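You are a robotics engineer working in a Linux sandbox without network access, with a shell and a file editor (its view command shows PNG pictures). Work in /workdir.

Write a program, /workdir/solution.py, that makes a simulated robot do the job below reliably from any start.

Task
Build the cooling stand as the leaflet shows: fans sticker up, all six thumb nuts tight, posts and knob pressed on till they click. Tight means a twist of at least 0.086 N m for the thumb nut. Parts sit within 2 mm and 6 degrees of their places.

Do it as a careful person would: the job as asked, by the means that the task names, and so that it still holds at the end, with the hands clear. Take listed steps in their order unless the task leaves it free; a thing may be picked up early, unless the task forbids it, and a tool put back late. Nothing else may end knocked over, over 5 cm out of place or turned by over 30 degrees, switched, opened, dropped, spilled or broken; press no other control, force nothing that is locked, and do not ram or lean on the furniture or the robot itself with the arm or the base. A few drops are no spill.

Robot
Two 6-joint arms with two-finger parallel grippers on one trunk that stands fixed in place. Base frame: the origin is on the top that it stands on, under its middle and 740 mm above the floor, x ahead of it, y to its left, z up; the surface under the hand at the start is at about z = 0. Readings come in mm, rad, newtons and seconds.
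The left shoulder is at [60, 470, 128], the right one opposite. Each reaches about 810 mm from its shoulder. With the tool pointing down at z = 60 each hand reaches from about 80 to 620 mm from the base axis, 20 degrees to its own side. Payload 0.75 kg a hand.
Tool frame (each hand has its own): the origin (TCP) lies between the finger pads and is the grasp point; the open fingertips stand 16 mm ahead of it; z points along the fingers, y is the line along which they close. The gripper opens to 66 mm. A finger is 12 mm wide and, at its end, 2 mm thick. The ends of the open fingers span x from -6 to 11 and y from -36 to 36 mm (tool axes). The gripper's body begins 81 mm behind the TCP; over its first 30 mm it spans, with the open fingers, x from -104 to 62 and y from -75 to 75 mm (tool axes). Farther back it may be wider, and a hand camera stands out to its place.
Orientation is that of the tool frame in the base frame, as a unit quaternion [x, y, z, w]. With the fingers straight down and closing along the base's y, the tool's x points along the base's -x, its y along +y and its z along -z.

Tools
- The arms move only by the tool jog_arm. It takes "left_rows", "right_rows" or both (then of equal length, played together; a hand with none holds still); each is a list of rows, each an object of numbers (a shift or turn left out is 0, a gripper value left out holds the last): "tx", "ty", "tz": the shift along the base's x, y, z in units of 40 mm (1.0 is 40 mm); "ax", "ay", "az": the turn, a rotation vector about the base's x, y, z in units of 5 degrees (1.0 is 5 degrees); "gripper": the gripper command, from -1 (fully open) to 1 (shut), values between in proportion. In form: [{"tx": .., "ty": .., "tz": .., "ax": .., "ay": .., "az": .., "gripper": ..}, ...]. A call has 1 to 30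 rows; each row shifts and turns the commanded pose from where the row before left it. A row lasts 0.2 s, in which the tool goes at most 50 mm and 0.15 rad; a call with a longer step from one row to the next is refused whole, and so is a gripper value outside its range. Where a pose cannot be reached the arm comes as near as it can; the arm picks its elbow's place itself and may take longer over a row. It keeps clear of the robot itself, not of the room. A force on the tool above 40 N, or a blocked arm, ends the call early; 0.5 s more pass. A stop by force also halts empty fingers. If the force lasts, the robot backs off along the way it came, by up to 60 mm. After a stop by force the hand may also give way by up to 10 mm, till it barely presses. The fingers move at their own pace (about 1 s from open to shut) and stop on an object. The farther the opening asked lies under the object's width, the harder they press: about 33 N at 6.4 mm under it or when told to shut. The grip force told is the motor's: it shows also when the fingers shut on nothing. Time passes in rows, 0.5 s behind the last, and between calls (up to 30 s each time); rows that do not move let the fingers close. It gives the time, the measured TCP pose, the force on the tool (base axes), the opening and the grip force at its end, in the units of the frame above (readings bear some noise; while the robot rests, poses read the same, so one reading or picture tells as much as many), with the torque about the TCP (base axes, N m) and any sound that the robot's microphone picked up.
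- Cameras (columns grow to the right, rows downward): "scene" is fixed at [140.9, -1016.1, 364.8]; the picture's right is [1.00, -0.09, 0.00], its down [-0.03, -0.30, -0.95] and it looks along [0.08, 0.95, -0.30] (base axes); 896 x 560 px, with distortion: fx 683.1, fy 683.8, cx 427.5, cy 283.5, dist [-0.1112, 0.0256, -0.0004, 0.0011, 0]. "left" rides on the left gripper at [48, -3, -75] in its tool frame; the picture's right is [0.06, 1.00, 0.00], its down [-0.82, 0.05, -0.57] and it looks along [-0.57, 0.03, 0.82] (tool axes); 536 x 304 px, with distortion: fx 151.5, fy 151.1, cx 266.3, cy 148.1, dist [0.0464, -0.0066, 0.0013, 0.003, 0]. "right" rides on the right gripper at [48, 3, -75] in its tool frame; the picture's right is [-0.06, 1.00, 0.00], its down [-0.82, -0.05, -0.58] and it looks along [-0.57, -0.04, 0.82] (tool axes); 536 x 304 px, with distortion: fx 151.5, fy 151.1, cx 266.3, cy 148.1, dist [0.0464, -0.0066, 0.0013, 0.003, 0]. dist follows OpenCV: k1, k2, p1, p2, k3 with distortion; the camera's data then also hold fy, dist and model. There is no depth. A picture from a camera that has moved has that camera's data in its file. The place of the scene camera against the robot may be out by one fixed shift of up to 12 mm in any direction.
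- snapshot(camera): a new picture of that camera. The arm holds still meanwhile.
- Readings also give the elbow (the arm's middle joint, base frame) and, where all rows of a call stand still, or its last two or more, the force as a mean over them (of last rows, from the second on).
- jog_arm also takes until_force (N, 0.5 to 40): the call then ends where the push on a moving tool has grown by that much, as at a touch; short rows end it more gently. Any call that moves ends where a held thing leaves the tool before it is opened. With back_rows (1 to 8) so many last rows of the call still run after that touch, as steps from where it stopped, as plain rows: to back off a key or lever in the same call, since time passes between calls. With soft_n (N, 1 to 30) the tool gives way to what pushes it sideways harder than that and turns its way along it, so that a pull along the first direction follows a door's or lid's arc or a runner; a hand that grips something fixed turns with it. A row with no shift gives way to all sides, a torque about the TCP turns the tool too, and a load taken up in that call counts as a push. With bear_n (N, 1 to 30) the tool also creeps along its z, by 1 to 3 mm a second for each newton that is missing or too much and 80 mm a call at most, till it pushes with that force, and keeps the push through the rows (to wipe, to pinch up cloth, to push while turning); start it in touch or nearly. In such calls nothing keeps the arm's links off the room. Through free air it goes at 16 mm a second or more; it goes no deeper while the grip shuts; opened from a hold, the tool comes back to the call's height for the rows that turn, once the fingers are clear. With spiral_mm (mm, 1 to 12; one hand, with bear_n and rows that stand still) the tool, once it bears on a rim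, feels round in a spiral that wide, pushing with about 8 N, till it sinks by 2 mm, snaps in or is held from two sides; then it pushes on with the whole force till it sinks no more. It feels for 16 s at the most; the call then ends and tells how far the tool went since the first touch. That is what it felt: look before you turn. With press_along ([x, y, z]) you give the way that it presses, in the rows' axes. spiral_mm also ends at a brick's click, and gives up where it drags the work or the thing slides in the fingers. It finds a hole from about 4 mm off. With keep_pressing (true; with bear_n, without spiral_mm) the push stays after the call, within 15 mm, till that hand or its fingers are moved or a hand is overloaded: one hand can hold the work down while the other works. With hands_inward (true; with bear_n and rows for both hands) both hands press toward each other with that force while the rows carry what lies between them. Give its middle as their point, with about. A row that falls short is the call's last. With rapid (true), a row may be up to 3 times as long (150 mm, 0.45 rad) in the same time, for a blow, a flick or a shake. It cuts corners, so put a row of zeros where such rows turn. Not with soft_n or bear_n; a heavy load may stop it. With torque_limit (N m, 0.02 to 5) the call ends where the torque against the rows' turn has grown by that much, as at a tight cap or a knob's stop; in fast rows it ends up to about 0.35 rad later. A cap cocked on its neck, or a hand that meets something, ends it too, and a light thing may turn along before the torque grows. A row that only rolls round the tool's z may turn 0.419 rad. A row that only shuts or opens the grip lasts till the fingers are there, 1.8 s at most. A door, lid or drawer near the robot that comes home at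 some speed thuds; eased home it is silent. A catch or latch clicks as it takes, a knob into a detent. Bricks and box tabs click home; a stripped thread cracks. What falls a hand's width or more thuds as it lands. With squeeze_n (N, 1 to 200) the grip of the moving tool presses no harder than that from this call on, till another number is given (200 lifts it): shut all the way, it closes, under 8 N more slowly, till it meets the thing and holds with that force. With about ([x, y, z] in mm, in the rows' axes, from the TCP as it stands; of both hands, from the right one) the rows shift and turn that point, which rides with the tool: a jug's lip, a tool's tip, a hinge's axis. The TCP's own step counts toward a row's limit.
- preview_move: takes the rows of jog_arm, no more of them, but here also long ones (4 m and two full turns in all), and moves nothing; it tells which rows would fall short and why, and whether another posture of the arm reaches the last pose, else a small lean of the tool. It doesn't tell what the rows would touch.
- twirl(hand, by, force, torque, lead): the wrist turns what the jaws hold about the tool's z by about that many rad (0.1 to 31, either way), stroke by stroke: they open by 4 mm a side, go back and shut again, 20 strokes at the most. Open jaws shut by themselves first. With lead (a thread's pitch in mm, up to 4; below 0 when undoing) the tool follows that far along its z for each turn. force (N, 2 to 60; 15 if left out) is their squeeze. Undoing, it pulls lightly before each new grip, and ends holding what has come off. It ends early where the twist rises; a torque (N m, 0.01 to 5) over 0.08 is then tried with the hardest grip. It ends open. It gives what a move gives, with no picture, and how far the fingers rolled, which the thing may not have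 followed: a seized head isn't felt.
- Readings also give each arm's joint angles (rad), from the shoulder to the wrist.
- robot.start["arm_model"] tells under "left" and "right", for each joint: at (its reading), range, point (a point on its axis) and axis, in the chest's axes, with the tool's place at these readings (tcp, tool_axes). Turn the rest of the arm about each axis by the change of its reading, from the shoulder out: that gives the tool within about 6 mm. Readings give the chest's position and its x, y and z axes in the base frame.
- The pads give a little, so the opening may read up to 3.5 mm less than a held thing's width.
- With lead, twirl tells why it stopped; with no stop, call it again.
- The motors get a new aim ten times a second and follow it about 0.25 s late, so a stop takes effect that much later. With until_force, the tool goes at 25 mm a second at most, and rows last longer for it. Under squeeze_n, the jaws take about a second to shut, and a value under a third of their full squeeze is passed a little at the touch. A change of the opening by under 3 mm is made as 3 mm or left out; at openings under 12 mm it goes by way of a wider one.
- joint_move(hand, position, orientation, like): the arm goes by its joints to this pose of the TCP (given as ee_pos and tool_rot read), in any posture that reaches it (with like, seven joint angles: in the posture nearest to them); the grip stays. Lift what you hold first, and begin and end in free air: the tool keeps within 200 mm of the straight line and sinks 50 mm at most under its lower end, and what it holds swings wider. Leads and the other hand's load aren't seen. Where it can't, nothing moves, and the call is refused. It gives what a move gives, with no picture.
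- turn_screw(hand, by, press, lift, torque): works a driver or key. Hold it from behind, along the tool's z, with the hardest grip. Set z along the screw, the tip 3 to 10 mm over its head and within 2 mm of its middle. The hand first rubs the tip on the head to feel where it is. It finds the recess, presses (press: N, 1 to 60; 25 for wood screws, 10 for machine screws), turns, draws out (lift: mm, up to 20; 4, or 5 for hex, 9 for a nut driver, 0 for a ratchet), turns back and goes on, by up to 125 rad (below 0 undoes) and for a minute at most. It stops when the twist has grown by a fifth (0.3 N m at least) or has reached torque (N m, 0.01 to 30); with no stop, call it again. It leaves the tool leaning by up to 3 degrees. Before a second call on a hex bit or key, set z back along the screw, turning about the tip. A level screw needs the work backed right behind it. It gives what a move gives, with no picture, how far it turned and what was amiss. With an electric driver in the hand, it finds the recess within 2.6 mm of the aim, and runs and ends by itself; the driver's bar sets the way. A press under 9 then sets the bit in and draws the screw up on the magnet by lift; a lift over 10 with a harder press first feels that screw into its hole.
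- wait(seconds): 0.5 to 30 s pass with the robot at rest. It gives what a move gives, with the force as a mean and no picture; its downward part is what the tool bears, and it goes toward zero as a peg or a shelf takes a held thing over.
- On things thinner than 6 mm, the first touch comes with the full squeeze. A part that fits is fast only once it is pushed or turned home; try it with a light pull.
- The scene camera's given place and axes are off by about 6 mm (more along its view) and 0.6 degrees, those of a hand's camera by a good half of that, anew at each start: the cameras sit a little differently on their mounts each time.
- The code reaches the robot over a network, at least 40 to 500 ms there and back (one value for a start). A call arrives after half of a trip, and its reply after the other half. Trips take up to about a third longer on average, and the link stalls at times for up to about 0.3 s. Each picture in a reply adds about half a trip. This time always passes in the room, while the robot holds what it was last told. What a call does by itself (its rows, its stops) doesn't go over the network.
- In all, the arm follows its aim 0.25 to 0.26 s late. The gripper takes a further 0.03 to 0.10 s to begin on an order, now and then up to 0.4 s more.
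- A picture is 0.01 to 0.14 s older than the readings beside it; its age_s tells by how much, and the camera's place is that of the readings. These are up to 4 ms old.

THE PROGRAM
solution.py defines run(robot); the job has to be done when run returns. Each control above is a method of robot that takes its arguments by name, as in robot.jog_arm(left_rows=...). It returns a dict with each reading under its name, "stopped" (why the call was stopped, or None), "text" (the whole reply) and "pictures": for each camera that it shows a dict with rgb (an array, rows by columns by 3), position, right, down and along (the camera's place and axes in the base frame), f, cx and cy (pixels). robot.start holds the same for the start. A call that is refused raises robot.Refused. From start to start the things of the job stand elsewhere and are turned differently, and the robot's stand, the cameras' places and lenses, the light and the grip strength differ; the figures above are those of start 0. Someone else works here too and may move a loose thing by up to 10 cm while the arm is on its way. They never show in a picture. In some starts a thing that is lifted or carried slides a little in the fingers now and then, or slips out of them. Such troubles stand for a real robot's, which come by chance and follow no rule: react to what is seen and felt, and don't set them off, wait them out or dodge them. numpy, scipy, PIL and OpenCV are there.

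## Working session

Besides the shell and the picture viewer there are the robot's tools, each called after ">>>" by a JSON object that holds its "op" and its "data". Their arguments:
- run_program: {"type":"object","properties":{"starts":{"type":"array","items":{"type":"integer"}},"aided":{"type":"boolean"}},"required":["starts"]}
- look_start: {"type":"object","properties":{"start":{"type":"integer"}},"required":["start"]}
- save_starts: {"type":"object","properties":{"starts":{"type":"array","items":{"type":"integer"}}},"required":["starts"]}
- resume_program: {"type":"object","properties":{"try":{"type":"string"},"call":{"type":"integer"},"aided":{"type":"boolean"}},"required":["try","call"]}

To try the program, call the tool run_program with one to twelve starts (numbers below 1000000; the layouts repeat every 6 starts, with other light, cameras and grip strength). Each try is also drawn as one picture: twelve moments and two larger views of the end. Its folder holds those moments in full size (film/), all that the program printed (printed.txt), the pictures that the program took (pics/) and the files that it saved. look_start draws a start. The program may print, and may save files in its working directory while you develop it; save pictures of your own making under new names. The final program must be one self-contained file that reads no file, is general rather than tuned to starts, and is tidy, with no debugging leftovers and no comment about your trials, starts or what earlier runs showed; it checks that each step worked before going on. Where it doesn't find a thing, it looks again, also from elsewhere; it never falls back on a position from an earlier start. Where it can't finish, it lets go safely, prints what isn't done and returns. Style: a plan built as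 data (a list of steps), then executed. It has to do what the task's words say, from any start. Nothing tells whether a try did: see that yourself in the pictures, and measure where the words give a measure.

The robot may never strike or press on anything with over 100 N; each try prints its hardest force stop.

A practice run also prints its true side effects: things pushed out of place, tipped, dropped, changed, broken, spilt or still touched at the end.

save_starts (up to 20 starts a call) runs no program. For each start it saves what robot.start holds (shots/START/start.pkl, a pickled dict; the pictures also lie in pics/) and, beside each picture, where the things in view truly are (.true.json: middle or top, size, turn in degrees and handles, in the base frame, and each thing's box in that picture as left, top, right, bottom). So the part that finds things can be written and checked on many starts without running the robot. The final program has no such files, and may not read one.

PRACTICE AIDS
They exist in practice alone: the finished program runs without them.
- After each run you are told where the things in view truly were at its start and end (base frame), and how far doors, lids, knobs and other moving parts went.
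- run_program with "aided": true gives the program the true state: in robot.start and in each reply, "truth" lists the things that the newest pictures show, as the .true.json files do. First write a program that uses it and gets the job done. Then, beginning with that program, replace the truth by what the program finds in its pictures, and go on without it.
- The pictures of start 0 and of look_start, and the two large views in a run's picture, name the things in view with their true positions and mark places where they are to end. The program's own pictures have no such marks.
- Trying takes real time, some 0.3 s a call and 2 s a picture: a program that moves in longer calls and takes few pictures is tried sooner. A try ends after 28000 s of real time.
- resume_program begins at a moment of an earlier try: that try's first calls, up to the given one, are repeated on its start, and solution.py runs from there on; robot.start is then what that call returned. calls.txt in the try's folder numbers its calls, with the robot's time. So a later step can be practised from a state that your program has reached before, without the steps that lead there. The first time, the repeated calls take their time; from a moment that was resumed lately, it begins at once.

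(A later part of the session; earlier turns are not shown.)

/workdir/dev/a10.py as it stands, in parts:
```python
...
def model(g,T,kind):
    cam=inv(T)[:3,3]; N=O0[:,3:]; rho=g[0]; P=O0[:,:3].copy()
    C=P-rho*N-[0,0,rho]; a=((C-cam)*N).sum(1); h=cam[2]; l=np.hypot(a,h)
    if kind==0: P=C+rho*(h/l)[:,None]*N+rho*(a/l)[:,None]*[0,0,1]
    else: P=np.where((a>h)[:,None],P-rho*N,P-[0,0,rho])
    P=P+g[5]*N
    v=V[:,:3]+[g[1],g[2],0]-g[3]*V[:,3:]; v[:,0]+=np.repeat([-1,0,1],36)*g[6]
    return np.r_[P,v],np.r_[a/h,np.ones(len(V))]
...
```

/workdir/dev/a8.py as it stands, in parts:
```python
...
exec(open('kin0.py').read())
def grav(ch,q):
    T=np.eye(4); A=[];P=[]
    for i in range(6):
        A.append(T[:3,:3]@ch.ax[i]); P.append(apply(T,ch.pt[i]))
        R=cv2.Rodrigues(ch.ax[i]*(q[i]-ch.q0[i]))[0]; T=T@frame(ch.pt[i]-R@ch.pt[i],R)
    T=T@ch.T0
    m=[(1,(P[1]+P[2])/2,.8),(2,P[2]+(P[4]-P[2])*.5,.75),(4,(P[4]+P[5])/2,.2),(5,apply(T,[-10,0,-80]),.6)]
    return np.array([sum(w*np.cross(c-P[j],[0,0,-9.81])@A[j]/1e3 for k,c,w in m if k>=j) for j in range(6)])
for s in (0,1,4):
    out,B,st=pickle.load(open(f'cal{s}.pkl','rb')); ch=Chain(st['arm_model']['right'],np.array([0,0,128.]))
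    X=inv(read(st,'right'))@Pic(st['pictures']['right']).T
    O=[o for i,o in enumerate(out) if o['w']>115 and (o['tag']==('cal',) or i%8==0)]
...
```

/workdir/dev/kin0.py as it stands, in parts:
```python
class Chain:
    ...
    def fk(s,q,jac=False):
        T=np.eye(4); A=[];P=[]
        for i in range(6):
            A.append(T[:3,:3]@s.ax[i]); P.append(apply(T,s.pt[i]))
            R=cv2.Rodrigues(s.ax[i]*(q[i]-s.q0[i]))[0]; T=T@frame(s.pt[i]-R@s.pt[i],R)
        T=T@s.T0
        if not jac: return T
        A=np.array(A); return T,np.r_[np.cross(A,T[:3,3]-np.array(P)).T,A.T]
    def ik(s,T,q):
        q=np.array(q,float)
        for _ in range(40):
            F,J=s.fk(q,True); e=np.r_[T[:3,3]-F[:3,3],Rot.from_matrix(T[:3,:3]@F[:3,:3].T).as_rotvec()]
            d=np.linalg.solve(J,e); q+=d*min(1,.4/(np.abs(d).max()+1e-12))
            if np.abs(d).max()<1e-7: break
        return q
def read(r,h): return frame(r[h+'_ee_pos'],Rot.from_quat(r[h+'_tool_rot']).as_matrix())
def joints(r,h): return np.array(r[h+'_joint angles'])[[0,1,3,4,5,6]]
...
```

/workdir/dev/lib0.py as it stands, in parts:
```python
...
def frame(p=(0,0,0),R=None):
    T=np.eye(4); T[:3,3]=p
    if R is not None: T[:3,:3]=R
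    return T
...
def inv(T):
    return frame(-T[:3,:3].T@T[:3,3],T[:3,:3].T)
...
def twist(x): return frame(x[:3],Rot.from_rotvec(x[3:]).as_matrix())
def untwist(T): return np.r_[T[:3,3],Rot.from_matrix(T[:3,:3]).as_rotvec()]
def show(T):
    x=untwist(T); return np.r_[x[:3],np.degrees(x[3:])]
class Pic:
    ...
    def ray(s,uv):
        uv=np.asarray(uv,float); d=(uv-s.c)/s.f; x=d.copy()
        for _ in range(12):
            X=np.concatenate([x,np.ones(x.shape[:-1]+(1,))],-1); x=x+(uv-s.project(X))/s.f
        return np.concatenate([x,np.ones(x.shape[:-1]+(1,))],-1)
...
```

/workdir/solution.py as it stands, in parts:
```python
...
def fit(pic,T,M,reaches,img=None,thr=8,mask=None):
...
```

```bash
cd /workdir/dev; cat > a19.py <<'E'
from lib0 import *
exec(open('kin0.py').read())
src=open('a8.py').read(); exec(src[src.index('def grav'):src.index('for s in')])
R=pickle.load(open('a10.pkl','rb'))
tips={0:[(222.2,120.9),(225.5,133.0),(319.8,115.4),(317.8,127.8)],1:[(217.3,124.9),(220.9,137.3),(317.3,118.6),(315.2,131.6)]}
for s in (0,1,4):
    out,B,st=pickle.load(open(f'cal{s}.pkl','rb')); ch=Chain(st['arm_model']['right'],np.array([0,0,128.]))
    O=[o for i,o in enumerate(out) if o['w']>115 and (o['tag']==('cal',) or i%8==0)]
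    X=inv(read(st,'right'))@Pic(st['pictures']['right']).T
    X=frame(X[:3,3],X[:3,:3])@twist(np.mean([untwist(inv(X)@inv(read(o['r'],'right'))@o['cam']) for o in out[:56]],0))
    Q=np.array([ch.ik(o['cam']@inv(X),joints(o['r'],'right')) for o in O]); G=np.array([grav(ch,q) for q in Q]); G-=G.mean(0); Qc=Q-Q.mean(0)
    B=B.copy(); B[2,3]=28
    print(s,'Qstd',Q.std(0))
    for mode in ('base','B','gain','gainB','quad','quadB'):
        sd=np.r_[[.06]*6,[5]*3,[.006]*3,30,30,np.array([20,.03,.03])*('B' in mode),0,.01,.01,.02,.02,0,[.03*('gain' in mode or 'quad' in mode)]*6,[.03*('quad' in mode)]*6]
        def res(u):
            x=u*sd; r=[]; Bx=B@twist(np.r_[x[12:17],0])
            for q,qc,g,(p,T) in zip(Q,Qc,G,R[s]):
                C=ch.fk(q+x[:6]+x[17:23]*g+x[23:29]*qc+x[29:35]*qc**2)@X@twist(x[6:12])
                r.append(show(inv(C@inv(X))@Bx@inv(T)@inv(X)))
            return (np.array(r)/[.3,.3,.3,.1,.1,.1]).ravel()
        u=np.zeros(35)
        for it in range(4):
            r=res(u); J=np.stack([(res(u+e*1e-4)-r)/1e-4 if k else 0*r for e,k in zip(np.eye(35),sd)],1); w=1/(1+(r/2.5)**2) if it>1 else np.ones(len(r))
            H=J.T@(J*w[:,None])+np.eye(35); u-=np.linalg.solve(H,J.T@(w*r)+u)
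        x=u*sd; r=res(u).reshape(-1,6)*[.3,.3,.3,.1,.1,.1]
        print('  ',mode,'rms',r.std(0).round(2),'dq',np.degrees(x[:6]).round(1),'X',x[6:9].round(1),np.degrees(x[9:12]).round(2),'B',x[14].round(1),np.degrees(x[15:17]).round(2),'\n      c',(x[18:22]*1e3).round(1),'gain',(x[23:29]*1e3).round(1),'quad',(x[29:]*1e3).round(1),end='')
        if s in tips:
            E=X@twist(x[6:12]); d=R[s][0][0].ray(np.array(tips[s]))@E[:3,:3].T; P=E[:3,3]+d*((16-E[2,3])/d[:,2])[:,None]; print(' tips',P[::2,:2].ravel().round(1),end='')
        print()
E
python3 a19.py
```

```text
0 Qstd [0.166 0.18  0.258 0.106 0.206 0.631]
   base rms [0.4  0.34 0.48 0.08 0.1  0.08] dq [-1.6 -0.6  0.3  4.5 -0.7 -6. ] X [-3.1  1.3 -6.7] [0.11 0.11 0.02] B 0.0 [0. 0.] 
      c [-0.3 -4.  -0.5  2.4] gain [0. 0. 0. 0. 0. 0.] quad [0. 0. 0. 0. 0. 0.] tips [  8.  -33.4   7.9  32.8]
   B rms [0.37 0.35 0.39 0.08 0.1  0.07] dq [-1.6 -0.9  0.2  4.3 -0.7 -5.9] X [-3.2  1.8 -7.5] [0.09 0.11 0.02] B 3.1 [0.34 0.11] 
      c [-0.2 -3.8 -4.9  1.2] gain [0. 0. 0. 0. 0. 0.] quad [0. 0. 0. 0. 0. 0.] tips [  7.6 -33.7   7.6  33.1]
   gain rms [0.35 0.27 0.45 0.07 0.09 0.08] dq [-1.6 -0.3  0.2  4.5 -0.9 -6. ] X [-3.2  1.8 -7.5] [0.11 0.12 0.02] B 0.0 [0. 0.] 
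      c [-3.2 -4.   4.6  2.6] gain [-4.9 10.5 -2.9  5.8  0.1 -1.2] quad [0. 0. 0. 0. 0. 0.] tips [  7.6 -33.8   7.5  33.1]
   gainB rms [0.32 0.28 0.37 0.08 0.09 0.06] dq [-1.6 -0.7  0.1  4.3 -0.7 -5.9] X [-3.2  2.2 -8.2] [0.08 0.12 0.03] B 3.3 [0.32 0.1 ] 
      c [ 0.3 -6.8  5.6  3.2] gain [-4.  -8.4 -3.1  9.7 -0.  -1.1] quad [0. 0. 0. 0. 0. 0.] tips [  7.3 -34.    7.2  33.4]
   quad rms [0.34 0.27 0.42 0.07 0.1  0.07] dq [-1.6 -0.3  0.2  4.5 -0.9 -6. ] X [-3.2  1.9 -7.5] [0.11 0.11 0.02] B 0.0 [0. 0.] 
      c [-3.2 -3.9  0.6  3.7] gain [-5.1 10.4 -2.8  3.4  0.6 -1. ] quad [  2.7  -2.1  -4.7 -13.    1.8  -0.8] tips [  7.6 -33.8   7.5  33.1]
   quadB rms [0.31 0.28 0.36 0.08 0.09 0.06] dq [-1.6 -0.6  0.1  4.3 -0.8 -5.9] X [-3.2  2.2 -8.2] [0.08 0.11 0.02] B 3.2 [0.32 0.11] 
      c [ 0.1 -6.6  1.9  3.7] gain [-4.3 -7.5 -3.   7.6  0.4 -1. ] quad [  5.6  -1.6  -2.9 -10.6  -0.9  -0.8] tips [  7.3 -34.    7.2  33.4]
1 Qstd [0.142 0.196 0.276 0.104 0.216 0.622]
   base rms [0.36 0.37 0.28 0.12 0.14 0.05] dq [ 0.1 -0.1  0.1 -1.8  2.2 -2. ] X [-0.  -1.8 -3.7] [ 0.28 -0.12 -0.11] B 0.0 [0. 0.] 
      c [-0.2 -2.8  5.2  6.8] gain [0. 0. 0. 0. 0. 0.] quad [0. 0. 0. 0. 0. 0.] tips [  8.6 -32.4   9.2  33.5]
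   B rms [0.34 0.33 0.25 0.09 0.12 0.05] dq [ 0.  -1.  -0.1 -1.8  2.3 -2. ] X [-0.1 -0.9 -5.2] [ 0.27 -0.09 -0.09] B 7.5 [0.58 0.75] 
      c [-0.4 -3.1 -5.2  1.6] gain [0. 0. 0. 0. 0. 0.] quad [0. 0. 0. 0. 0. 0.] tips [  8.  -33.    8.5  34.1]
   gain rms [0.33 0.35 0.28 0.12 0.13 0.06] dq [ 0.1 -0.   0.1 -1.8  2.1 -2. ] X [-0.1 -1.4 -4.2] [ 0.28 -0.11 -0.1 ] B 0.0 [0. 0.] 
      c [-5.8  0.7  4.7  4. ] gain [-2.4 30.5 -0.3  0.5  0.9 -0.6] quad [0. 0. 0. 0. 0. 0.] tips [  8.4 -32.7   8.9  33.7]
   gainB rms [0.32 0.32 0.27 0.09 0.12 0.05] dq [ 0.  -0.9  0.  -1.8  2.2 -2. ] X [-0.1 -1.1 -4.8] [ 0.27 -0.08 -0.08] B 6.2 [0.54 0.73] 
      c [-5.   0.2  1.9  0.3] gain [-0.9 24.7 -0.6  4.1 -0.4 -0.5] quad [0. 0. 0. 0. 0. 0.] tips [  8.1 -32.9   8.6  34. ]
   quad rms [0.31 0.34 0.28 0.12 0.13 0.05] dq [ 0.1 -0.   0.2 -1.8  2.1 -2. ] X [-0.1 -1.5 -4.2] [ 0.29 -0.11 -0.1 ] B 0.0 [0. 0.] 
      c [-6.2  0.7  4.4  4.5] gain [-2.7 33.  -0.4  0.5  0.7 -0.4] quad [ 9.4  1.3 -2.9 10.5  3.7 -0.8] tips [  8.4 -32.7   8.9  33.7]
   quadB rms [0.29 0.31 0.26 0.09 0.12 0.04] dq [ 0.  -0.9  0.  -1.8  2.2 -2. ] X [-0.1 -1.1 -4.9] [ 0.26 -0.08 -0.08] B 6.5 [0.56 0.75] 
      c [-5.  -0.4  0.9  1.4] gain [-1.2 25.2 -0.5  3.8 -0.2 -0.3] quad [ 7.7  4.4 -3.7 -8.3  3.6 -0.8] tips [  8.1 -32.9   8.6  34. ]
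4 Qstd [0.139 0.199 0.282 0.109 0.216 0.55 ]
   base rms [0.6  0.36 0.48 0.15 0.13 0.09] dq [-1.  -0.  -0.3  5.1  2.7 -0.6] X [-0.5 -4.5  2.5] [-0.08 -0.07 -0.05] B 0.0 [0. 0.] 
      c [-0.4 -3.1 -3.3 -3.1] gain [0. 0. 0. 0. 0. 0.] quad [0. 0. 0. 0. 0. 0.]
   B rms [0.43 0.34 0.32 0.09 0.15 0.05] dq [-0.9 -0.4 -0.5  4.8  2.9 -0.4] X [-0.4 -3.8  1.3] [-0.16 -0.08 -0.06] B 3.9 [0.56 0.16] 
      c [-0.2 -3.6 -6.  -6.2] gain [0. 0. 0. 0. 0. 0.] quad [0. 0. 0. 0. 0. 0.]
   gain rms [0.57 0.35 0.48 0.15 0.13 0.08] dq [-1.   0.  -0.3  5.1  2.6 -0.6] X [-0.5 -4.2  2.1] [-0.09 -0.05 -0.04] B 0.0 [0. 0.] 
      c [-5.1 -0.1  8.5 -7.2] gain [-0.6 25.  -1.  11.  -1.4 -1.1] quad [0. 0. 0. 0. 0. 0.]
   gainB rms [0.41 0.3  0.34 0.09 0.15 0.05] dq [-0.9 -0.5 -0.4  4.8  2.9 -0.4] X [-0.3 -3.6  0.9] [-0.17 -0.07 -0.05] B 4.6 [0.56 0.18] 
      c [ 1.2 -6.3  5.5 -4.5] gain [ 0.4 -9.5 -2.  10.5 -1.1 -0.6] quad [0. 0. 0. 0. 0. 0.]
   quad rms [0.56 0.35 0.45 0.14 0.13 0.08] dq [-1.  -0.  -0.3  5.1  2.7 -0.6] X [-0.4 -4.3  2.3] [-0.11 -0.05 -0.04] B 0.0 [0. 0.] 
      c [-5.8 -0.5 12.1 -4.1] gain [-0.4 30.2 -0.5 12.6 -0.2 -1.2] quad [-14.1   9.5 -10.3  -7.7  10.3   0.4]
   quadB rms [0.4  0.31 0.33 0.09 0.15 0.05] dq [-0.9 -0.5 -0.4  4.8  2.9 -0.4] X [-0.3 -3.6  0.9] [-0.17 -0.06 -0.05] B 4.8 [0.55 0.18] 
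      c [ 1.  -6.6  5.5 -3.9] gain [ 0.2 -7.9 -1.7 10.8 -0.9 -0.5] quad [ 2.5  5.4 -4.9  0.4  4.4 -0.2]
```

```bash
mkdir -p /workdir/dev/src; cd /workdir/dev/src
cat > 10_geometry.py <<'E'
"""Builds the cooling stand: filters, fans, guards, thumb nuts, posts and the knob.

Each arm first calibrates itself on the stand's base, seen by its hand camera.  Every part is
then found and measured on the table, measured again in the fingers, brought over its stud or
peg as seen in one picture with the base, and checked once it is on.
Lengths are in mm and angles in rad.  The world frame is level, with the table at z = 0.
"""
import itertools
from dataclasses import dataclass

import cv2
import numpy as np
from scipy.spatial.transform import Rotation

# ---------------------------------------------------------------------------- geometry

UP = np.array([0.0, 0.0, 1.0])
DEG = np.pi / 180
norm = np.linalg.norm


def rotation(vector):
    return cv2.Rodrigues(np.asarray(vector, float))[0]


def rotation_vector(matrix):
    return Rotation.from_matrix(matrix).as_rotvec()


def frame(position=(0, 0, 0), axes=None):
    pose = np.eye(4)
    pose[:3, 3] = position
    if axes is not None:
        pose[:3, :3] = axes
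    return pose


def level(x, y, z, yaw=0.0):
    return frame((x, y, z), rotation(UP * yaw))


def yaw_of(pose):
    return np.arctan2(pose[1, 0], pose[0, 0])


def inverse(pose):
    return frame(-pose[:3, :3].T @ pose[:3, 3], pose[:3, :3].T)


def apply(pose, points):
    return np.asarray(points, float) @ pose[:3, :3].T + pose[:3, 3]


def twist(vector):
    return frame(vector[:3], rotation(vector[3:]))


def untwist(pose):
    return np.r_[pose[:3, 3], rotation_vector(pose[:3, :3])]


def raised(pose, height):
    return frame(UP * height) @ pose


def pointing_down(position, yaw=0.0, pitch=0.0, roll=0.0):
    """A tool pose whose camera faces along yaw; pitch swings the fingers that way."""
    axes = rotation(UP * yaw) @ rotation((0, -pitch, 0)) @ rotation((roll, 0, 0))
    return frame(position, axes @ np.diag([-1.0, 1.0, -1.0]))


def wrapped(angle, period=2 * np.pi):
    return (angle + period / 2) % period - period / 2


def heading(angle):
    return np.stack([np.cos(angle), np.sin(angle), np.zeros_like(angle)], -1)


class Failed(Exception):
    """An action did not work; the step may be tried again."""


E
cat > 20_picture.py <<'E'
# ---------------------------------------------------------------------------- pictures

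# Corners of the finger and of its carriage on the +y side of the shut gripper (tool frame).
FINGER = [(8, 0, 16), (-3, 0, 16), (8, 3, 16), (-8, 0, -62), (17, 0, -58), (13, 19, -22),
          (17, 42, -50), (-8, 42, -50)]
CARRIAGE = [(13, 19, -22), (15, 55, -30), (19, 80, -44), (10, 120, -62), (-8, 0, -62)]


class Picture:
    """A hand camera's picture, with the camera's pose in the world and what hides its view."""

    def __init__(self, data, pose):
        self.rgb = np.asarray(data["rgb"], np.float32)
        self.gray = self.rgb.mean(2)
        self.focal = np.array([data["f"], data.get("fy", data["f"])])
        self.centre = np.array([data["cx"], data["cy"]])
        self.distortion = np.array(data.get("dist", np.zeros(5)), float)
        self.pose = pose
        self.clear = np.ones(self.gray.shape, np.uint8)

    def project(self, points):
        local = apply(inverse(self.pose), points)
        depth = np.maximum(local[..., 2], 1e-3)
        x, y = local[..., 0] / depth, local[..., 1] / depth
        k1, k2, p1, p2, k3 = self.distortion
        r2 = np.minimum(x * x + y * y, 5.5)
        gain = 1 + r2 * (k1 + r2 * (k2 + r2 * k3))
        bent = np.stack([x * gain + 2 * p1 * x * y + p2 * (r2 + 2 * x * x),
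                         y * gain + 2 * p2 * x * y + p1 * (r2 + 2 * y * y)], -1)
        return np.clip(bent * self.focal + self.centre, -1e4, 1e4)

    def hide(self, corners, margin=3):
        """Marks the view of the convex body with these corners as blocked."""
        hull = cv2.convexHull(np.round(self.project(corners)).astype(np.int32))
        cv2.fillConvexPoly(self.clear, hull, 0)
        cv2.polylines(self.clear, [hull], True, 0, 2 * margin + 1)

    def hide_fingers(self, tool, opening, margin):
        for side, body in itertools.product((-1, 1), (FINGER, CARRIAGE)):
            self.hide(apply(tool, (np.array(body) + (0, opening / 2, 0)) * (1, side, 1)), margin)
        self.clear[-45:] = 0

    def shows(self, pixels):
        pixels = pixels.astype(np.float32).reshape(-1, 1, 2) if pixels.ndim < 3 else pixels
        inside = np.zeros_like(self.clear)
        inside[3:-3, 3:-3] = self.clear[3:-3, 3:-3]
        return np.squeeze(sample(inside, pixels, cv2.INTER_NEAREST)) > 0

    def top_view(self, image, grid):
        """The image at a grid of world points, and where the picture shows them."""
        pixels = self.project(grid)
        return sample(image, pixels, cv2.INTER_LINEAR), self.shows(pixels)


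def sample(image, pixels, how=cv2.INTER_CUBIC):
    return cv2.remap(image, pixels.astype(np.float32), None, how)


def plane_grid(xs, ys, z):
    x, y = np.meshgrid(xs, ys)
    return np.stack([x, y, np.full(x.shape, float(z))], -1)


# An edge model has one row a point: place (3), tangent (3), the way to the darker side (3), weight.

def edges(points, darker, tangents=None, weight=1.0):
    darker = np.broadcast_to(darker, np.shape(points))
    tangents = np.cross(UP, darker) if tangents is None else np.broadcast_to(tangents, darker.shape)
    return np.c_[points, tangents, darker, np.broadcast_to(weight, len(darker))]


def circle_edges(centre, radius, count, darker_outside, weight=1.0):
    out = heading((np.arange(count) + 0.5) * 2 * np.pi / count)
    return edges(centre + radius * out, out if darker_outside else -out, weight=weight)


def rounded_outline(half_x, half_y, radius, step):
    """Points and outward normals of a rectangle with round corners."""
    points, normals = [], []
    for quarter, (ahead, aside) in enumerate([(half_x, half_y), (half_y, half_x)] * 2):
        count = int(2 * (aside - radius) / step)
        along = ((np.arange(count) + 0.5) / count * 2 - 1) * (aside - radius)
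        arc = heading(np.array([1, 3, 5]) * np.pi / 12)
        turn = rotation(UP * quarter * np.pi / 2).T
        points += [np.c_[np.full(count, ahead), along, np.zeros(count)] @ turn,
                   ((ahead - radius, aside - radius, 0) + radius * arc) @ turn]
        normals += [np.tile(turn[0], (count, 1)), arc @ turn]
    return np.vstack(points), np.vstack(normals)


def find_edges(image, pixels, normals, reach):
    """Along each normal, the offset and the strength of the best step from bright to dark."""
    steps = np.arange(-reach - 1, reach + 1.01, 0.25)
    line = pixels[:, None] + steps[None, :, None] * normals[:, None]
    across = (normals[:, ::-1] * (-1, 1))[:, None]
    profile = sum(sample(image, line + k * across) for k in (-0.7, 0, 0.7)) / 3
    smooth = (profile[:, :-2] + profile[:, 1:-1] + profile[:, 2:]) / 3
    drop, steps = smooth[:, :-4] - smooth[:, 4:], steps[4:-4]
    before, middle, after = drop[:, :-2], drop[:, 1:-1], drop[:, 2:]
    score = np.where((middle >= before) & (middle > after), middle, 0)
    score *= np.exp(-0.5 * (steps / reach) ** 2)
    best = np.arange(len(pixels)), score.argmax(1)
    bend = np.minimum(before[best] - 2 * middle[best] + after[best], -1e-6)
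    offset = steps[best[1]] + 0.125 * np.clip((before[best] - after[best]) / bend, -1, 1)
    return offset, np.where(score[best] > 0, middle[best], 0)


@dataclass
class Fit:
    pose: np.ndarray
    information: np.ndarray
    support: float
    matched: float


def fit_edges(picture, image, model, pose, spread, reaches, contrast=6.0):
    """Moves a model from pose till its edges lie on the image's.

    model gives the edges for a camera place in its own frame; spread is how far the pose may be
    out, along and about its own axes; reaches are the search widths in pixels, coarse to fine.
    """
    start, prior = pose, np.diag(np.asarray(spread, float) ** -2)
    for reach in reaches:
        rows = model(apply(inverse(pose), picture.pose[:3, 3]))
        points = rows[:, :3]
        pixels = picture.project(apply(pose, points))
        along, darker = (picture.project(apply(pose, points + 0.1 * rows[:, k:k + 3])) - pixels
                         for k in (3, 6))
        normals = along[:, ::-1] * (1, -1) / (norm(along, axis=1)[:, None] + 1e-9)
        normals *= np.sign((normals * darker).sum(1))[:, None]
        offset, strength = find_edges(image, pixels, normals, reach)
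        seen = picture.shows(pixels) * rows[:, 9]
        found = seen * (strength > contrast)
        targets = pixels + offset[:, None] * normals

        def misses(trial):
            return ((targets - picture.project(apply(trial, points))) * normals).sum(1)

        width = max(0.35, reach / 3)
        for _ in range(4):
            miss = misses(pose)
            slopes = np.stack([(miss - misses(pose @ twist(e))) / 1e-4 for e in np.eye(6) * 1e-4], 1)
            weights = found / (1 + (miss / width) ** 2) ** 2 / width ** 2
            information = slopes.T @ (slopes * weights[:, None])
            pull = slopes.T @ (weights * miss) - prior @ untwist(inverse(start) @ pose)
            pose = pose @ twist(np.linalg.solve(information + prior, pull))
    matched = (found * (np.abs(misses(pose)) < 0.7)).sum()
    return Fit(pose, information, matched / max(seen.sum(), 1), matched)


def correlation(view, shown, template, weights):
    """The weighted correlation of a template with the shown part of a view, at every place."""
    shown = shown.astype(np.float32)

    def total(image, kernel):
        return cv2.filter2D(image, -1, kernel.astype(np.float32), borderType=cv2.BORDER_CONSTANT)

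    view = (view - view.mean()) * shown
    cover = total(shown, weights) + 1e-3
    mean_view, mean_template = total(view, weights) / cover, total(shown, weights * template) / cover
    joint = total(view, weights * template) / cover - mean_view * mean_template
    view_spread = total(view * view, weights) / cover - mean_view ** 2
    template_spread = total(shown, weights * template ** 2) / cover - mean_template ** 2
    score = joint / np.sqrt(np.maximum(view_spread, 25) * np.maximum(template_spread, 0.02))
    return score * np.sqrt(np.clip(cover / weights.sum(), 0, 1))


E
cat > 30_base.py <<'E'
# ---------------------------------------------------------------------------- the stand's base

# The base's frame lies in the middle of its top plate, x along it, y towards the fan stations.
PLATE_Z = 28.0
PLATE_HALF = (145.0, 70.0)
STATIONS = [np.array([x, 15.0, 0.0]) for x in (-75, 0, 75)]
VENT_RADIUS = 23.0
STUD_HEIGHT = 34.0
STUDS = [station + (side * 20, side * 20, 0) for station in STATIONS for side in (-1, 1)]
PEGS = [np.array([x, y, 0.0]) for y in (52, -52) for x in (-127, 127)]
SHAFT = np.array([0.0, -50.0, 0.0])
PEG_HEIGHT = 10.0
PLATE_OUTLINE = rounded_outline(*PLATE_HALF, 10, 6)
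VENT_EDGES = [circle_edges(station, VENT_RADIUS, 36, False) for station in STATIONS]


def base_edges(camera):
    """The vents, and the plate's rounded rim where the camera's sight lines graze it."""
    points, out = PLATE_OUTLINE
    fillet = 1.5
    axis = points - (fillet + 0.25) * out - fillet * UP
    beyond = ((axis - camera) * out).sum(1)
    grazed = (camera[2] * out + beyond[:, None] * UP) / np.hypot(beyond, camera[2])[:, None]
    rim = np.where(beyond[:, None] > 0, grazed, (out + UP) / np.sqrt(2))
    return np.vstack([edges(axis + fillet * rim, out, weight=np.where(beyond > 0, 1, 0.05))]
                     + VENT_EDGES)


def search_base(picture):
    """The base's pose, from anywhere in the picture."""
    step = 4.0
    centre = picture.pose[:3, 3]
    span = np.arange(-400, 401, step)
    grid = plane_grid(centre[0] + span, centre[1] + span, PLATE_Z)
    view, shown = picture.top_view(cv2.GaussianBlur(picture.gray, (0, 0), 0.8), grid)
    patch = plane_grid(*[np.arange(-180, 181, step)] * 2, 0)
    guesses = []
    for yaw in np.arange(0, 360, 6) * DEG:
        local = patch @ rotation(UP * yaw)
        outside = (np.abs(local[..., :2]) - PLATE_HALF).max(-1)
        vent = np.min([norm(local - station, axis=-1) for station in STATIONS], 0) < VENT_RADIUS
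        score = correlation(view, shown, (outside < 0) & ~vent, (outside < 16) * (1.0 + 2 * vent))
        best = np.unravel_index(score.argmax(), score.shape)
        guesses.append((score[best], level(*grid[best], yaw)))
    guesses.sort(key=lambda guess: -guess[0])
    fits = [fit_edges(picture, picture.gray, base_edges, pose, [30, 30, 30, 0.15, 0.15, 0.2],
                      (9, 7, 5, 4, 3, 2, 1.5)) for _, pose in guesses[:5]]
    return max(fits, key=lambda fit: fit.matched)


E
cat > 40_arm.py <<'E'
# ---------------------------------------------------------------------------- the arms

REAL_JOINTS = [0, 1, 3, 4, 5, 6]
FULL_OPENING = 66.0
TIP = 16.0  # the fingertips stand this far ahead of the tool's origin


class Chain:
    """An arm's nominal kinematics, which its readings follow."""

    def __init__(self, model, chest):
        self.zero = np.array(model["at"])[REAL_JOINTS]
        self.limits = np.array(model["range"])[REAL_JOINTS]
        self.points = np.array(model["point"])[REAL_JOINTS] + chest
        axes = np.array(model["axis"])[REAL_JOINTS]
        self.axes = axes / norm(axes, axis=1)[:, None]
        self.home = frame(np.array(model["tcp"]) + chest,
                          Rotation.from_matrix(np.array(model["tool_axes"]).T).as_matrix())

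    def links(self, q):
        """The tool's pose, and each joint's point and axis."""
        pose, points, axes = np.eye(4), [], []
        for point, axis, angle in zip(self.points, self.axes, q - self.zero):
            points.append(apply(pose, point))
            axes.append(pose[:3, :3] @ axis)
            turn = rotation(axis * angle)
            pose = pose @ frame(point - turn @ point, turn)
        return pose @ self.home, np.array(points), np.array(axes)

    def pose(self, q):
        return self.links(q)[0]

    def jacobian(self, q):
        pose, points, axes = self.links(q)
        return pose, np.r_[np.cross(axes, pose[:3, 3] - points).T, axes.T]

    def shoulder_load(self, q):
        """Roughly the weight's torque on the shoulder (N m), less that at half reach."""
        pose, points, axes = self.links(q)
        masses = np.array([0.4, 0.775, 0.575, 0.6])
        places = np.array([points[1], points[2], points[4], apply(pose, (-10, 0, -80))])
        return np.cross(masses @ (places - points[1]), -9.81e-3 * UP) @ axes[1] - 4.4

    def solve(self, goal, q):
        """The joint angles near q that give this pose, or None."""
        q = np.array(q)
        for _ in range(40):
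            pose, jacobian = self.jacobian(q)
            error = np.r_[goal[:3, 3] - pose[:3, 3], rotation_vector(goal[:3, :3] @ pose[:3, :3].T)]
            step = np.linalg.lstsq(jacobian, error, rcond=None)[0]
            size = np.abs(step).max()
            if size < 1e-6:
                return q
            q += step * min(1, 0.4 / size)
        return None


class Calibration:
    """How the true arm differs from its readings, learnt from views of the base.

    The unknowns are the joints' offsets (6), the shoulder's sag (1), the camera's place on the
    hand (6), the arm's place in the world (6) and the base's x, y and yaw.
    """

    SPREAD = np.r_[0.03, 0.02, 0.02, 0.06, 0.06, 0.06, 0.001, [5] * 3, [0.007] * 3,
                   20, 20, 5, 0.012, 0.012, 0.005]
    VIEW_NOISE = np.diag(np.array([0.25] * 3 + [0.0012] * 3) ** 2)

    def __init__(self, chain, given_eye):
        self.chain, self.given_eye = chain, given_eye
        self.foot = frame(chain.points[0] * (1, 1, 0))
        self.views = []
        self.adopt(np.zeros(22))

    def adopt(self, values):
        self.values = values
        self.eye = self.given_eye @ twist(values[7:13])
        self.mount = self.foot @ twist(values[13:19]) @ inverse(self.foot)

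    def error(self, load):
        return self.values[:6] + np.eye(6)[1] * self.values[6] * load

    def tool(self, q, load=None):
        load = self.chain.shoulder_load(q) if load is None else load
        return self.mount @ self.chain.pose(q + self.error(load))

    def solve(self, goal, q):
        true = self.chain.solve(inverse(self.mount) @ goal, q + self.values[:6])
        return None if true is None else true - self.error(self.chain.shoulder_load(true))

    def add(self, q, picture, fit):
        self.views.append((q, self.chain.shoulder_load(q), inverse(picture.pose) @ fit.pose,
                           np.linalg.inv(fit.information + 1e-6 * np.eye(6)) + self.VIEW_NOISE))

    def update(self, base, base_spread):
        """Fits the unknowns to all views and returns the base's pose."""
        spread = np.r_[self.SPREAD, base_spread]
        whiten = [np.linalg.cholesky(np.linalg.inv(view[3])).T for view in self.views]

        def placed(values):
            return base @ level(values[19], values[20], 0, values[21])

        def misfit(scaled):
            self.adopt(scaled * spread)
            return np.concatenate([
                scale @ untwist(inverse(placed(self.values)) @ self.tool(q, load) @ self.eye @ seen)
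                for (q, load, seen, _), scale in zip(self.views, whiten)])

        scaled = np.r_[self.values[:19], 0, 0, 0] / spread
        for turn in range(4):
            miss = misfit(scaled)
            slopes = np.stack([(misfit(scaled + e) - miss) / 1e-5 for e in np.eye(22) * 1e-5], 1)
            weights = 1 / (1 + (miss / 3) ** 2) if turn > 1 else np.ones(len(miss))
            scaled -= np.linalg.solve(slopes.T @ (slopes * weights[:, None]) + np.eye(22),
                                      slopes.T @ (weights * miss) + scaled)
        self.scatter = np.median(np.abs(misfit(scaled)))
        return placed(self.values)


class Lag:
    """How far each joint's aim must lead it: a bias, and a friction band in the way it moves."""

    def __init__(self, chain):
        self.chain = chain
        self.state = np.c_[[0, -0.002, -0.010, 0, 0, 0], [4, 15.6, 9, 4, 4.5, 3.6] * np.array(1e-3)]
        self.covariance = np.array([np.diag([0.008, 0.002]) ** 2] * 6)

    def lead(self, q, ways):
        lead = self.state[:, 0] + ways * self.state[:, 1]
        lead[1] += self.chain.shoulder_load(q) * (ways[1] * 0.0017 - 0.004)
        return lead

    def learn(self, surprise, ways, travel):
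        self.covariance[:, 0, 0] += (0.01 * travel) ** 2 + 0.0005 ** 2
        for joint in np.flatnonzero(ways):
            row, covariance = np.array([1, ways[joint]]), self.covariance[joint]
            gain = covariance @ row / (row @ covariance @ row + 0.0015 ** 2)
            self.state[joint] += gain * np.clip(surprise[joint], -0.03, 0.03)
            covariance -= np.outer(gain, row @ covariance)


class Arm:
    """Moves one arm in the world frame, making up for its soft joints and its false readings."""

    def __init__(self, robot, side):
        self.robot, self.side = robot, side
        start = robot.start
        self.chain = Chain(start["arm_model"][side], np.array(start["chest position"]))
        self.shoulder = self.chain.points[1]
        self.lag = Lag(self.chain)
        self.aim = self.chain.home
        self.take(start)
        eye = inverse(self.read_pose()) @ self.camera_reading(start["pictures"][side])
        self.calibration = Calibration(self.chain, eye)

    @staticmethod
    def camera_reading(data):
        axes = Rotation.from_matrix(np.c_[data["right"], data["down"], data["along"]])
        return frame(data["position"], axes.as_matrix())

    def read(self, name):
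        return self.reply[f"{self.side}_{name}"]

    def read_pose(self):
        return frame(self.read("ee_pos"), Rotation.from_quat(self.read("tool_rot")).as_matrix())

    def take(self, reply):
        self.reply = reply
        joints = np.array(self.read("joint angles"))[REAL_JOINTS]
        finer = self.chain.solve(self.read_pose(), joints)
        self.q = joints if finer is None else finer
        self.opening = self.read("gripper_width")
        return reply

    @property
    def tool(self):
        return self.calibration.tool(self.q)

    def look(self):
        data = self.robot.snapshot(camera=self.side)["pictures"][self.side]
        q = self.chain.solve(self.camera_reading(data) @ inverse(self.calibration.given_eye), self.q)
        self.q = self.q if q is None else q
        picture = Picture(data, self.tool @ self.calibration.eye)
        picture.hide_fingers(self.tool, self.opening, 3 if len(self.calibration.views) > 5 else 9)
        return picture

    def solve(self, goal, near=None):
        """The joint readings at which the tool truly has this pose, or None if out of reach."""
        q = self.calibration.solve(goal, self.q if near is None else near)
        if q is None or (np.abs(q - self.chain.limits.mean(1))
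                         > np.diff(self.chain.limits)[:, 0] / 2 - 0.06).any():
            return None
        wrist = self.chain.links(q)[1]
        stretched = norm(wrist[2] - wrist[1]) + norm(wrist[4] - wrist[2])
        return q if norm(wrist[4] - wrist[1]) < 0.985 * stretched else None

    def send(self, poses, opening=None, **options):
        """Plays poses of the readings' frame as rows."""
        rows = []
        for pose in poses:
            shift = pose[:3, 3] - self.aim[:3, 3]
            turn = rotation_vector(pose[:3, :3] @ self.aim[:3, :3].T)
            count = int(max(norm(shift) / 49, norm(turn) / 0.147)) + 1
            values = np.r_[shift / 40, turn / (5 * DEG)] / count
            rows += [dict(zip(("tx", "ty", "tz", "ax", "ay", "az"), values.tolist()))
                     for _ in range(count)]
            self.aim = pose
        if opening is not None:
            rows[0]["gripper"] = float(np.clip(1 - 2 * opening / FULL_OPENING, -1, 1))
        for first in range(0, len(rows), 30):
            reply = self.take(self.robot.jog_arm(**{self.side + "_rows": rows[first:first + 30]},
                                                 **options))
            if reply["stopped"]:
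                self.resume()
                raise Failed(f"the {self.side} arm stopped: {reply['stopped']}")
        return reply

    def resume(self):
        """Takes up the aim again after the robot has moved it by itself."""
        self.aim = self.chain.pose(self.q + self.lag.lead(self.q, np.zeros(6)))
        self.lag.covariance[:, 0, 0] += 0.008 ** 2

    def follow(self, path, opening=None, free=True):
        """Leads the joints along a path, then rests the aim amid their friction bands."""
        start, ways, aims = self.q, np.zeros(6), []
        for before, q in zip([start] + path, path):
            ways = np.where(np.abs(q - before) > 2e-4, np.sign(q - before), ways)
            aims.append(q + self.lag.lead(q, ways))
        aims += [aims[-1], aims[-1], path[-1] + self.lag.lead(path[-1], np.zeros(6))]
        self.send([self.chain.pose(aim) for aim in aims], opening)
        if free:
            self.lag.learn(path[-1] - self.q, ways, np.abs(path[-1] - start).max())

    def move(self, *goals, opening=None, step=30.0, free=True):
        """Goes through the poses on straight lines."""
        path, pose, q = [], self.tool, self.q
        for goal in goals:
            shift = goal[:3, 3] - pose[:3, 3]
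            turn = rotation_vector(goal[:3, :3] @ pose[:3, :3].T)
            count = int(max(norm(shift) / step, norm(turn) / 0.12)) + 1
            for part in np.arange(1, count + 1) / count:
                q = self.calibration.solve(
                    frame(pose[:3, 3] + part * shift, rotation(part * turn) @ pose[:3, :3]), q)
                if q is None:
                    raise Failed(f"the {self.side} arm cannot reach that far")
                path.append(q)
            pose = goal
        self.follow(path, opening, free)

    def settle(self, goal, point=(0, 0, TIP), tolerance=0.4, tries=7):
        """Brings a point of the tool exactly over its goal; the wrist makes the last corrections."""
        wanted = self.calibration.solve(goal, self.q)
        if wanted is None:
            raise Failed(f"the {self.side} arm cannot reach that far")
        for turn in range(tries + 1):
            tool = self.tool
            error = apply(goal, point) - apply(tool, point)
            lean = norm(rotation_vector(goal[:3, :3] @ tool[:3, :3].T))
            if turn == tries or (norm(error[:2]) < tolerance and abs(error[2]) < 1 + tolerance
                                 and lean < 0.012 + 0.01 * tolerance):
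                return norm(error[:2])
            step = wanted - self.q
            step[np.abs(step) < np.array([3, 3, 3, 0, 0, 3]) * (1e-3 if turn < 2 else 1.5e-3)] = 0
            for _ in range(2):
                here = apply(self.calibration.tool(self.q + step), point)
                slopes = np.stack([(apply(self.calibration.tool(self.q + step + e), point) - here)
                                   for e in np.eye(6)[3:5] * 1e-4], 1) / 1e-4
                step[3:5] += np.linalg.solve(slopes[:2], (apply(goal, point) - here)[:2])
            step[np.abs(step) < 0.8e-3] = 0
            self.follow([self.q + step])

    def grip(self, opening, **options):
        self.send([self.aim], opening, **options)
        return self.opening


E
cd ..; cat > mk.sh <<'E'
#!/bin/sh
# mk.sh [extra files]: joins src/*.py and the extras into solution.py
cd /workdir/dev; cat src/*.py "$@" > ../solution.py
E
cat > log.py <<'E'


# ---- dev only
import pickle, os, time
np.set_printoptions(precision=2, suppress=True, linewidth=200)
def show(T):
    x = untwist(T); return np.r_[x[:3], np.degrees(x[3:])]
class Logged:
    def __init__(s, robot):
        s._r = robot; s.start = robot.start; s.Refused = robot.Refused; s.log = []; s.n = 0; s.tag = None; s.truth = robot.start.get('truth')
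    def __getattr__(s, name):
        if name.startswith('__'): raise AttributeError(name)
        f = getattr(s._r, name)
        def call(**k):
            r = f(**k); s.n += 1
            if 'truth' in r: s.truth = r['truth']
            s.log.append(dict(n=s.n, name=name, k=k, tag=s.tag, r={a: b for a, b in r.items() if a != 'pictures'}))
            return r
        return call
PICS = []
_look = Arm.look
def look(s):
    _snap = s.robot.snapshot; got = {}
    class R:
        def snapshot(_, **k):
            got['r'] = _snap(**k); return got['r']
    keep = s.robot; s.robot = R()
    try: p = _look(s)
    finally: s.robot = keep
    d = dict(got['r']['pictures'][s.side]); d['rgb'] = np.asarray(d['rgb'], np.uint8)
    PICS.append(dict(n=keep.n, tag=keep.tag, data=d, pose=p.pose.copy(), tool=s.tool, q=s.q.copy(), opening=s.opening, side=s.side, truth=got['r'].get('truth')))
    return p
Arm.look = look
def save(robot, **extra):
    pickle.dump(dict(log=robot.log, pics=PICS, start=robot.start, **extra), open('log.pkl', 'wb'))
E
cat > e4.py <<'E'
def viewing(target, distance, yaw, pitch=0.0, roll=0.0):
    """The tool pose whose camera has the target in the clear upper half of its picture."""
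    pose = pointing_down((0, 0, 0), yaw, pitch, roll)
    return frame(np.array(target) - apply(pose, (48 - 0.26 * distance, 0, -75 + 0.966 * distance)), pose[:3, :3])
CAL = [(0,10,250,0,-8,0),(0,10,230,35,0,8),(40,10,200,60,-10,-10),(-60,10,190,20,18,0),(-70,10,190,-25,0,18),(0,10,200,-55,-5,0),(70,10,190,-25,15,-15),(80,10,180,15,-22,-5),(0,10,175,0,5,22),(-20,10,175,10,-25,0),(0,10,175,0,20,-15),(0,10,260,10,10,0)]
def run(robot):
    robot=Logged(robot); ex={}
    try:
        L,R=Arm(robot,'left'),Arm(robot,'right')
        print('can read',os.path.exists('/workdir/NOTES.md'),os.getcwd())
        L.move(pointing_down((330,400,270),0))
        R.move(raised(R.tool,max(0,240-R.tool[2,3])),viewing((260,-220,28),300,0,-8*DEG))
        p=R.look(); t=time.process_time(); f=search_base(p); print('search',f.support,f.matched,show(f.pose),time.process_time()-t)
        base=level(*f.pose[:2,3],PLATE_Z,yaw_of(f.pose)); R.calibration.add(R.q,p,f); base=R.calibration.update(base,(100,100,1))
        for k,(x,y,d,yaw,pi,ro) in enumerate(CAL):
            robot.tag=('cal',k); R.move(viewing(apply(base,(x,y,0)),d,yaw_of(base)+(90+yaw)*DEG,pi*DEG,ro*DEG)); p=R.look()
            f=fit_edges(p,p.gray,base_edges,base,[15,15,15,.08,.08,.08],(7,5,3,2,1.5))
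            if f.support<.6: f=search_base(p); print('  searched')
            d=show(inverse(base)@f.pose)
            if f.support>.6: R.calibration.add(R.q,p,f); base=R.calibration.update(base,(100,100,1))
            print(k,round(f.support,2),round(f.matched),d,round(R.calibration.scatter,2),round(R.tool[2,3]))
        v=R.calibration.values; print('dq',np.degrees(v[:6]),v[6]*1e3,'eye',v[7:10],np.degrees(v[10:13]),'mount',v[13:16],np.degrees(v[16:19]))
        ex.update(base=base,values=v,views=R.calibration.views,eye=R.calibration.eye)
        for k,(r,az,pi) in enumerate([(190,55,-10),(190,-25,-10),(380,-5,0),(380,62,0),(580,45,15),(580,75,15)]):
            robot.tag=('survey',k); T=viewing(R.shoulder*(1,1,0)+r*heading(az*DEG),320,az*DEG,pi*DEG); R.move(T); R.look(); print('survey',(R.tool-T)[:3,3],R.solve(T) is not None)
        tr=robot.start['truth']; b=[t for t in tr if 'base' in t['name']][0]; W=base@inverse(level(*b['centre'][:2],PLATE_Z,b['yaw']*DEG)); ex['W']=W
        seen={}
        for t in tr:
            if 'base' in t['name'] or seen.setdefault(t['name'],0)>=2: continue
            c=apply(W,t['centre']); yaw=t['yaw']*DEG+yaw_of(W); az=np.arctan2(*(c-R.shoulder)[1::-1])
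            yaw=az if 'nut' in t['name'] else az+wrapped(yaw-az,np.pi/2)
            T=pointing_down((c[0],c[1],t['foot_top_z'][1]+16+40),yaw)
            if R.solve(raised(T,60)) is None or norm(c[:2])<190 or c[0]>425: continue
            seen[t['name']]+=1; robot.tag=('close',t['name'],c,t['yaw']*DEG+yaw_of(W))
            R.move(raised(R.tool,130-R.tool[2,3]),raised(T,130-T[2,3]),T); e0=(R.tool-T)[:3,3]; n=robot.n; e=R.settle(T); R.look(); print(t['name'],e0,round(e,2),robot.n-n)
        R.move(raised(R.tool,130-R.tool[2,3]),pointing_down(apply(base,(0,-10,70)),yaw_of(base)+90*DEG))
        for o in (66,50,35,20,10,0):
            robot.tag=('open',o); print(o,R.grip(o),end='; '); R.look()
        R.grip(66)
        print(robot.preview_move(right_rows=[dict(tx=-4.,ty=5.,tz=-2.)]))
    finally: save(robot,**ex)
E
./mk.sh log.py e4.py; python3 - <<'E'
import sys; sys.path.insert(0,'/workdir')
import solution as S, pickle, numpy as np, time
R=pickle.load(open('/workdir/dev/a10.pkl','rb')) if 0 else None
st=pickle.load(open('/workdir/shots/0/start.pkl','rb'))
class Rb: start=st
a=S.Arm(Rb,'right'); print(a.q,a.chain.shoulder_load(a.q),a.tool)
p=S.Picture(st['pictures']['right'],a.tool@a.calibration.eye); p.hide_fingers(a.tool,66,3)
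t=time.time(); f=S.search_base(p); print(f.support,f.matched,S.show(f.pose),time.time()-t)
import cv2; im=p.rgb.copy(); im[p.clear==0]+=(60,0,0); cv2.imwrite('/workdir/v/a.png',cv2.resize(im[...,::-1],None,fx=2,fy=2))
E
```

```text
[-0.   -0.07  1.7   0.    1.52 -0.  ] -0.16310767197099008 [[  -1.      0.     -0.01  395.7 ]
 [  -0.      1.      0.   -470.5 ]
 [   0.01    0.     -1.    214.5 ]
 [   0.      0.      0.      1.  ]]
0.24839779005524862 56.2 [ 709.76 -514.79   19.61   -6.78   21.29  176.38] 0.9360134601593018[ WARN:0@1.168] global loadsave.cpp:1063 imwrite_ Unsupported depth image for selected encoder is fallbacked to CV_8U.
```

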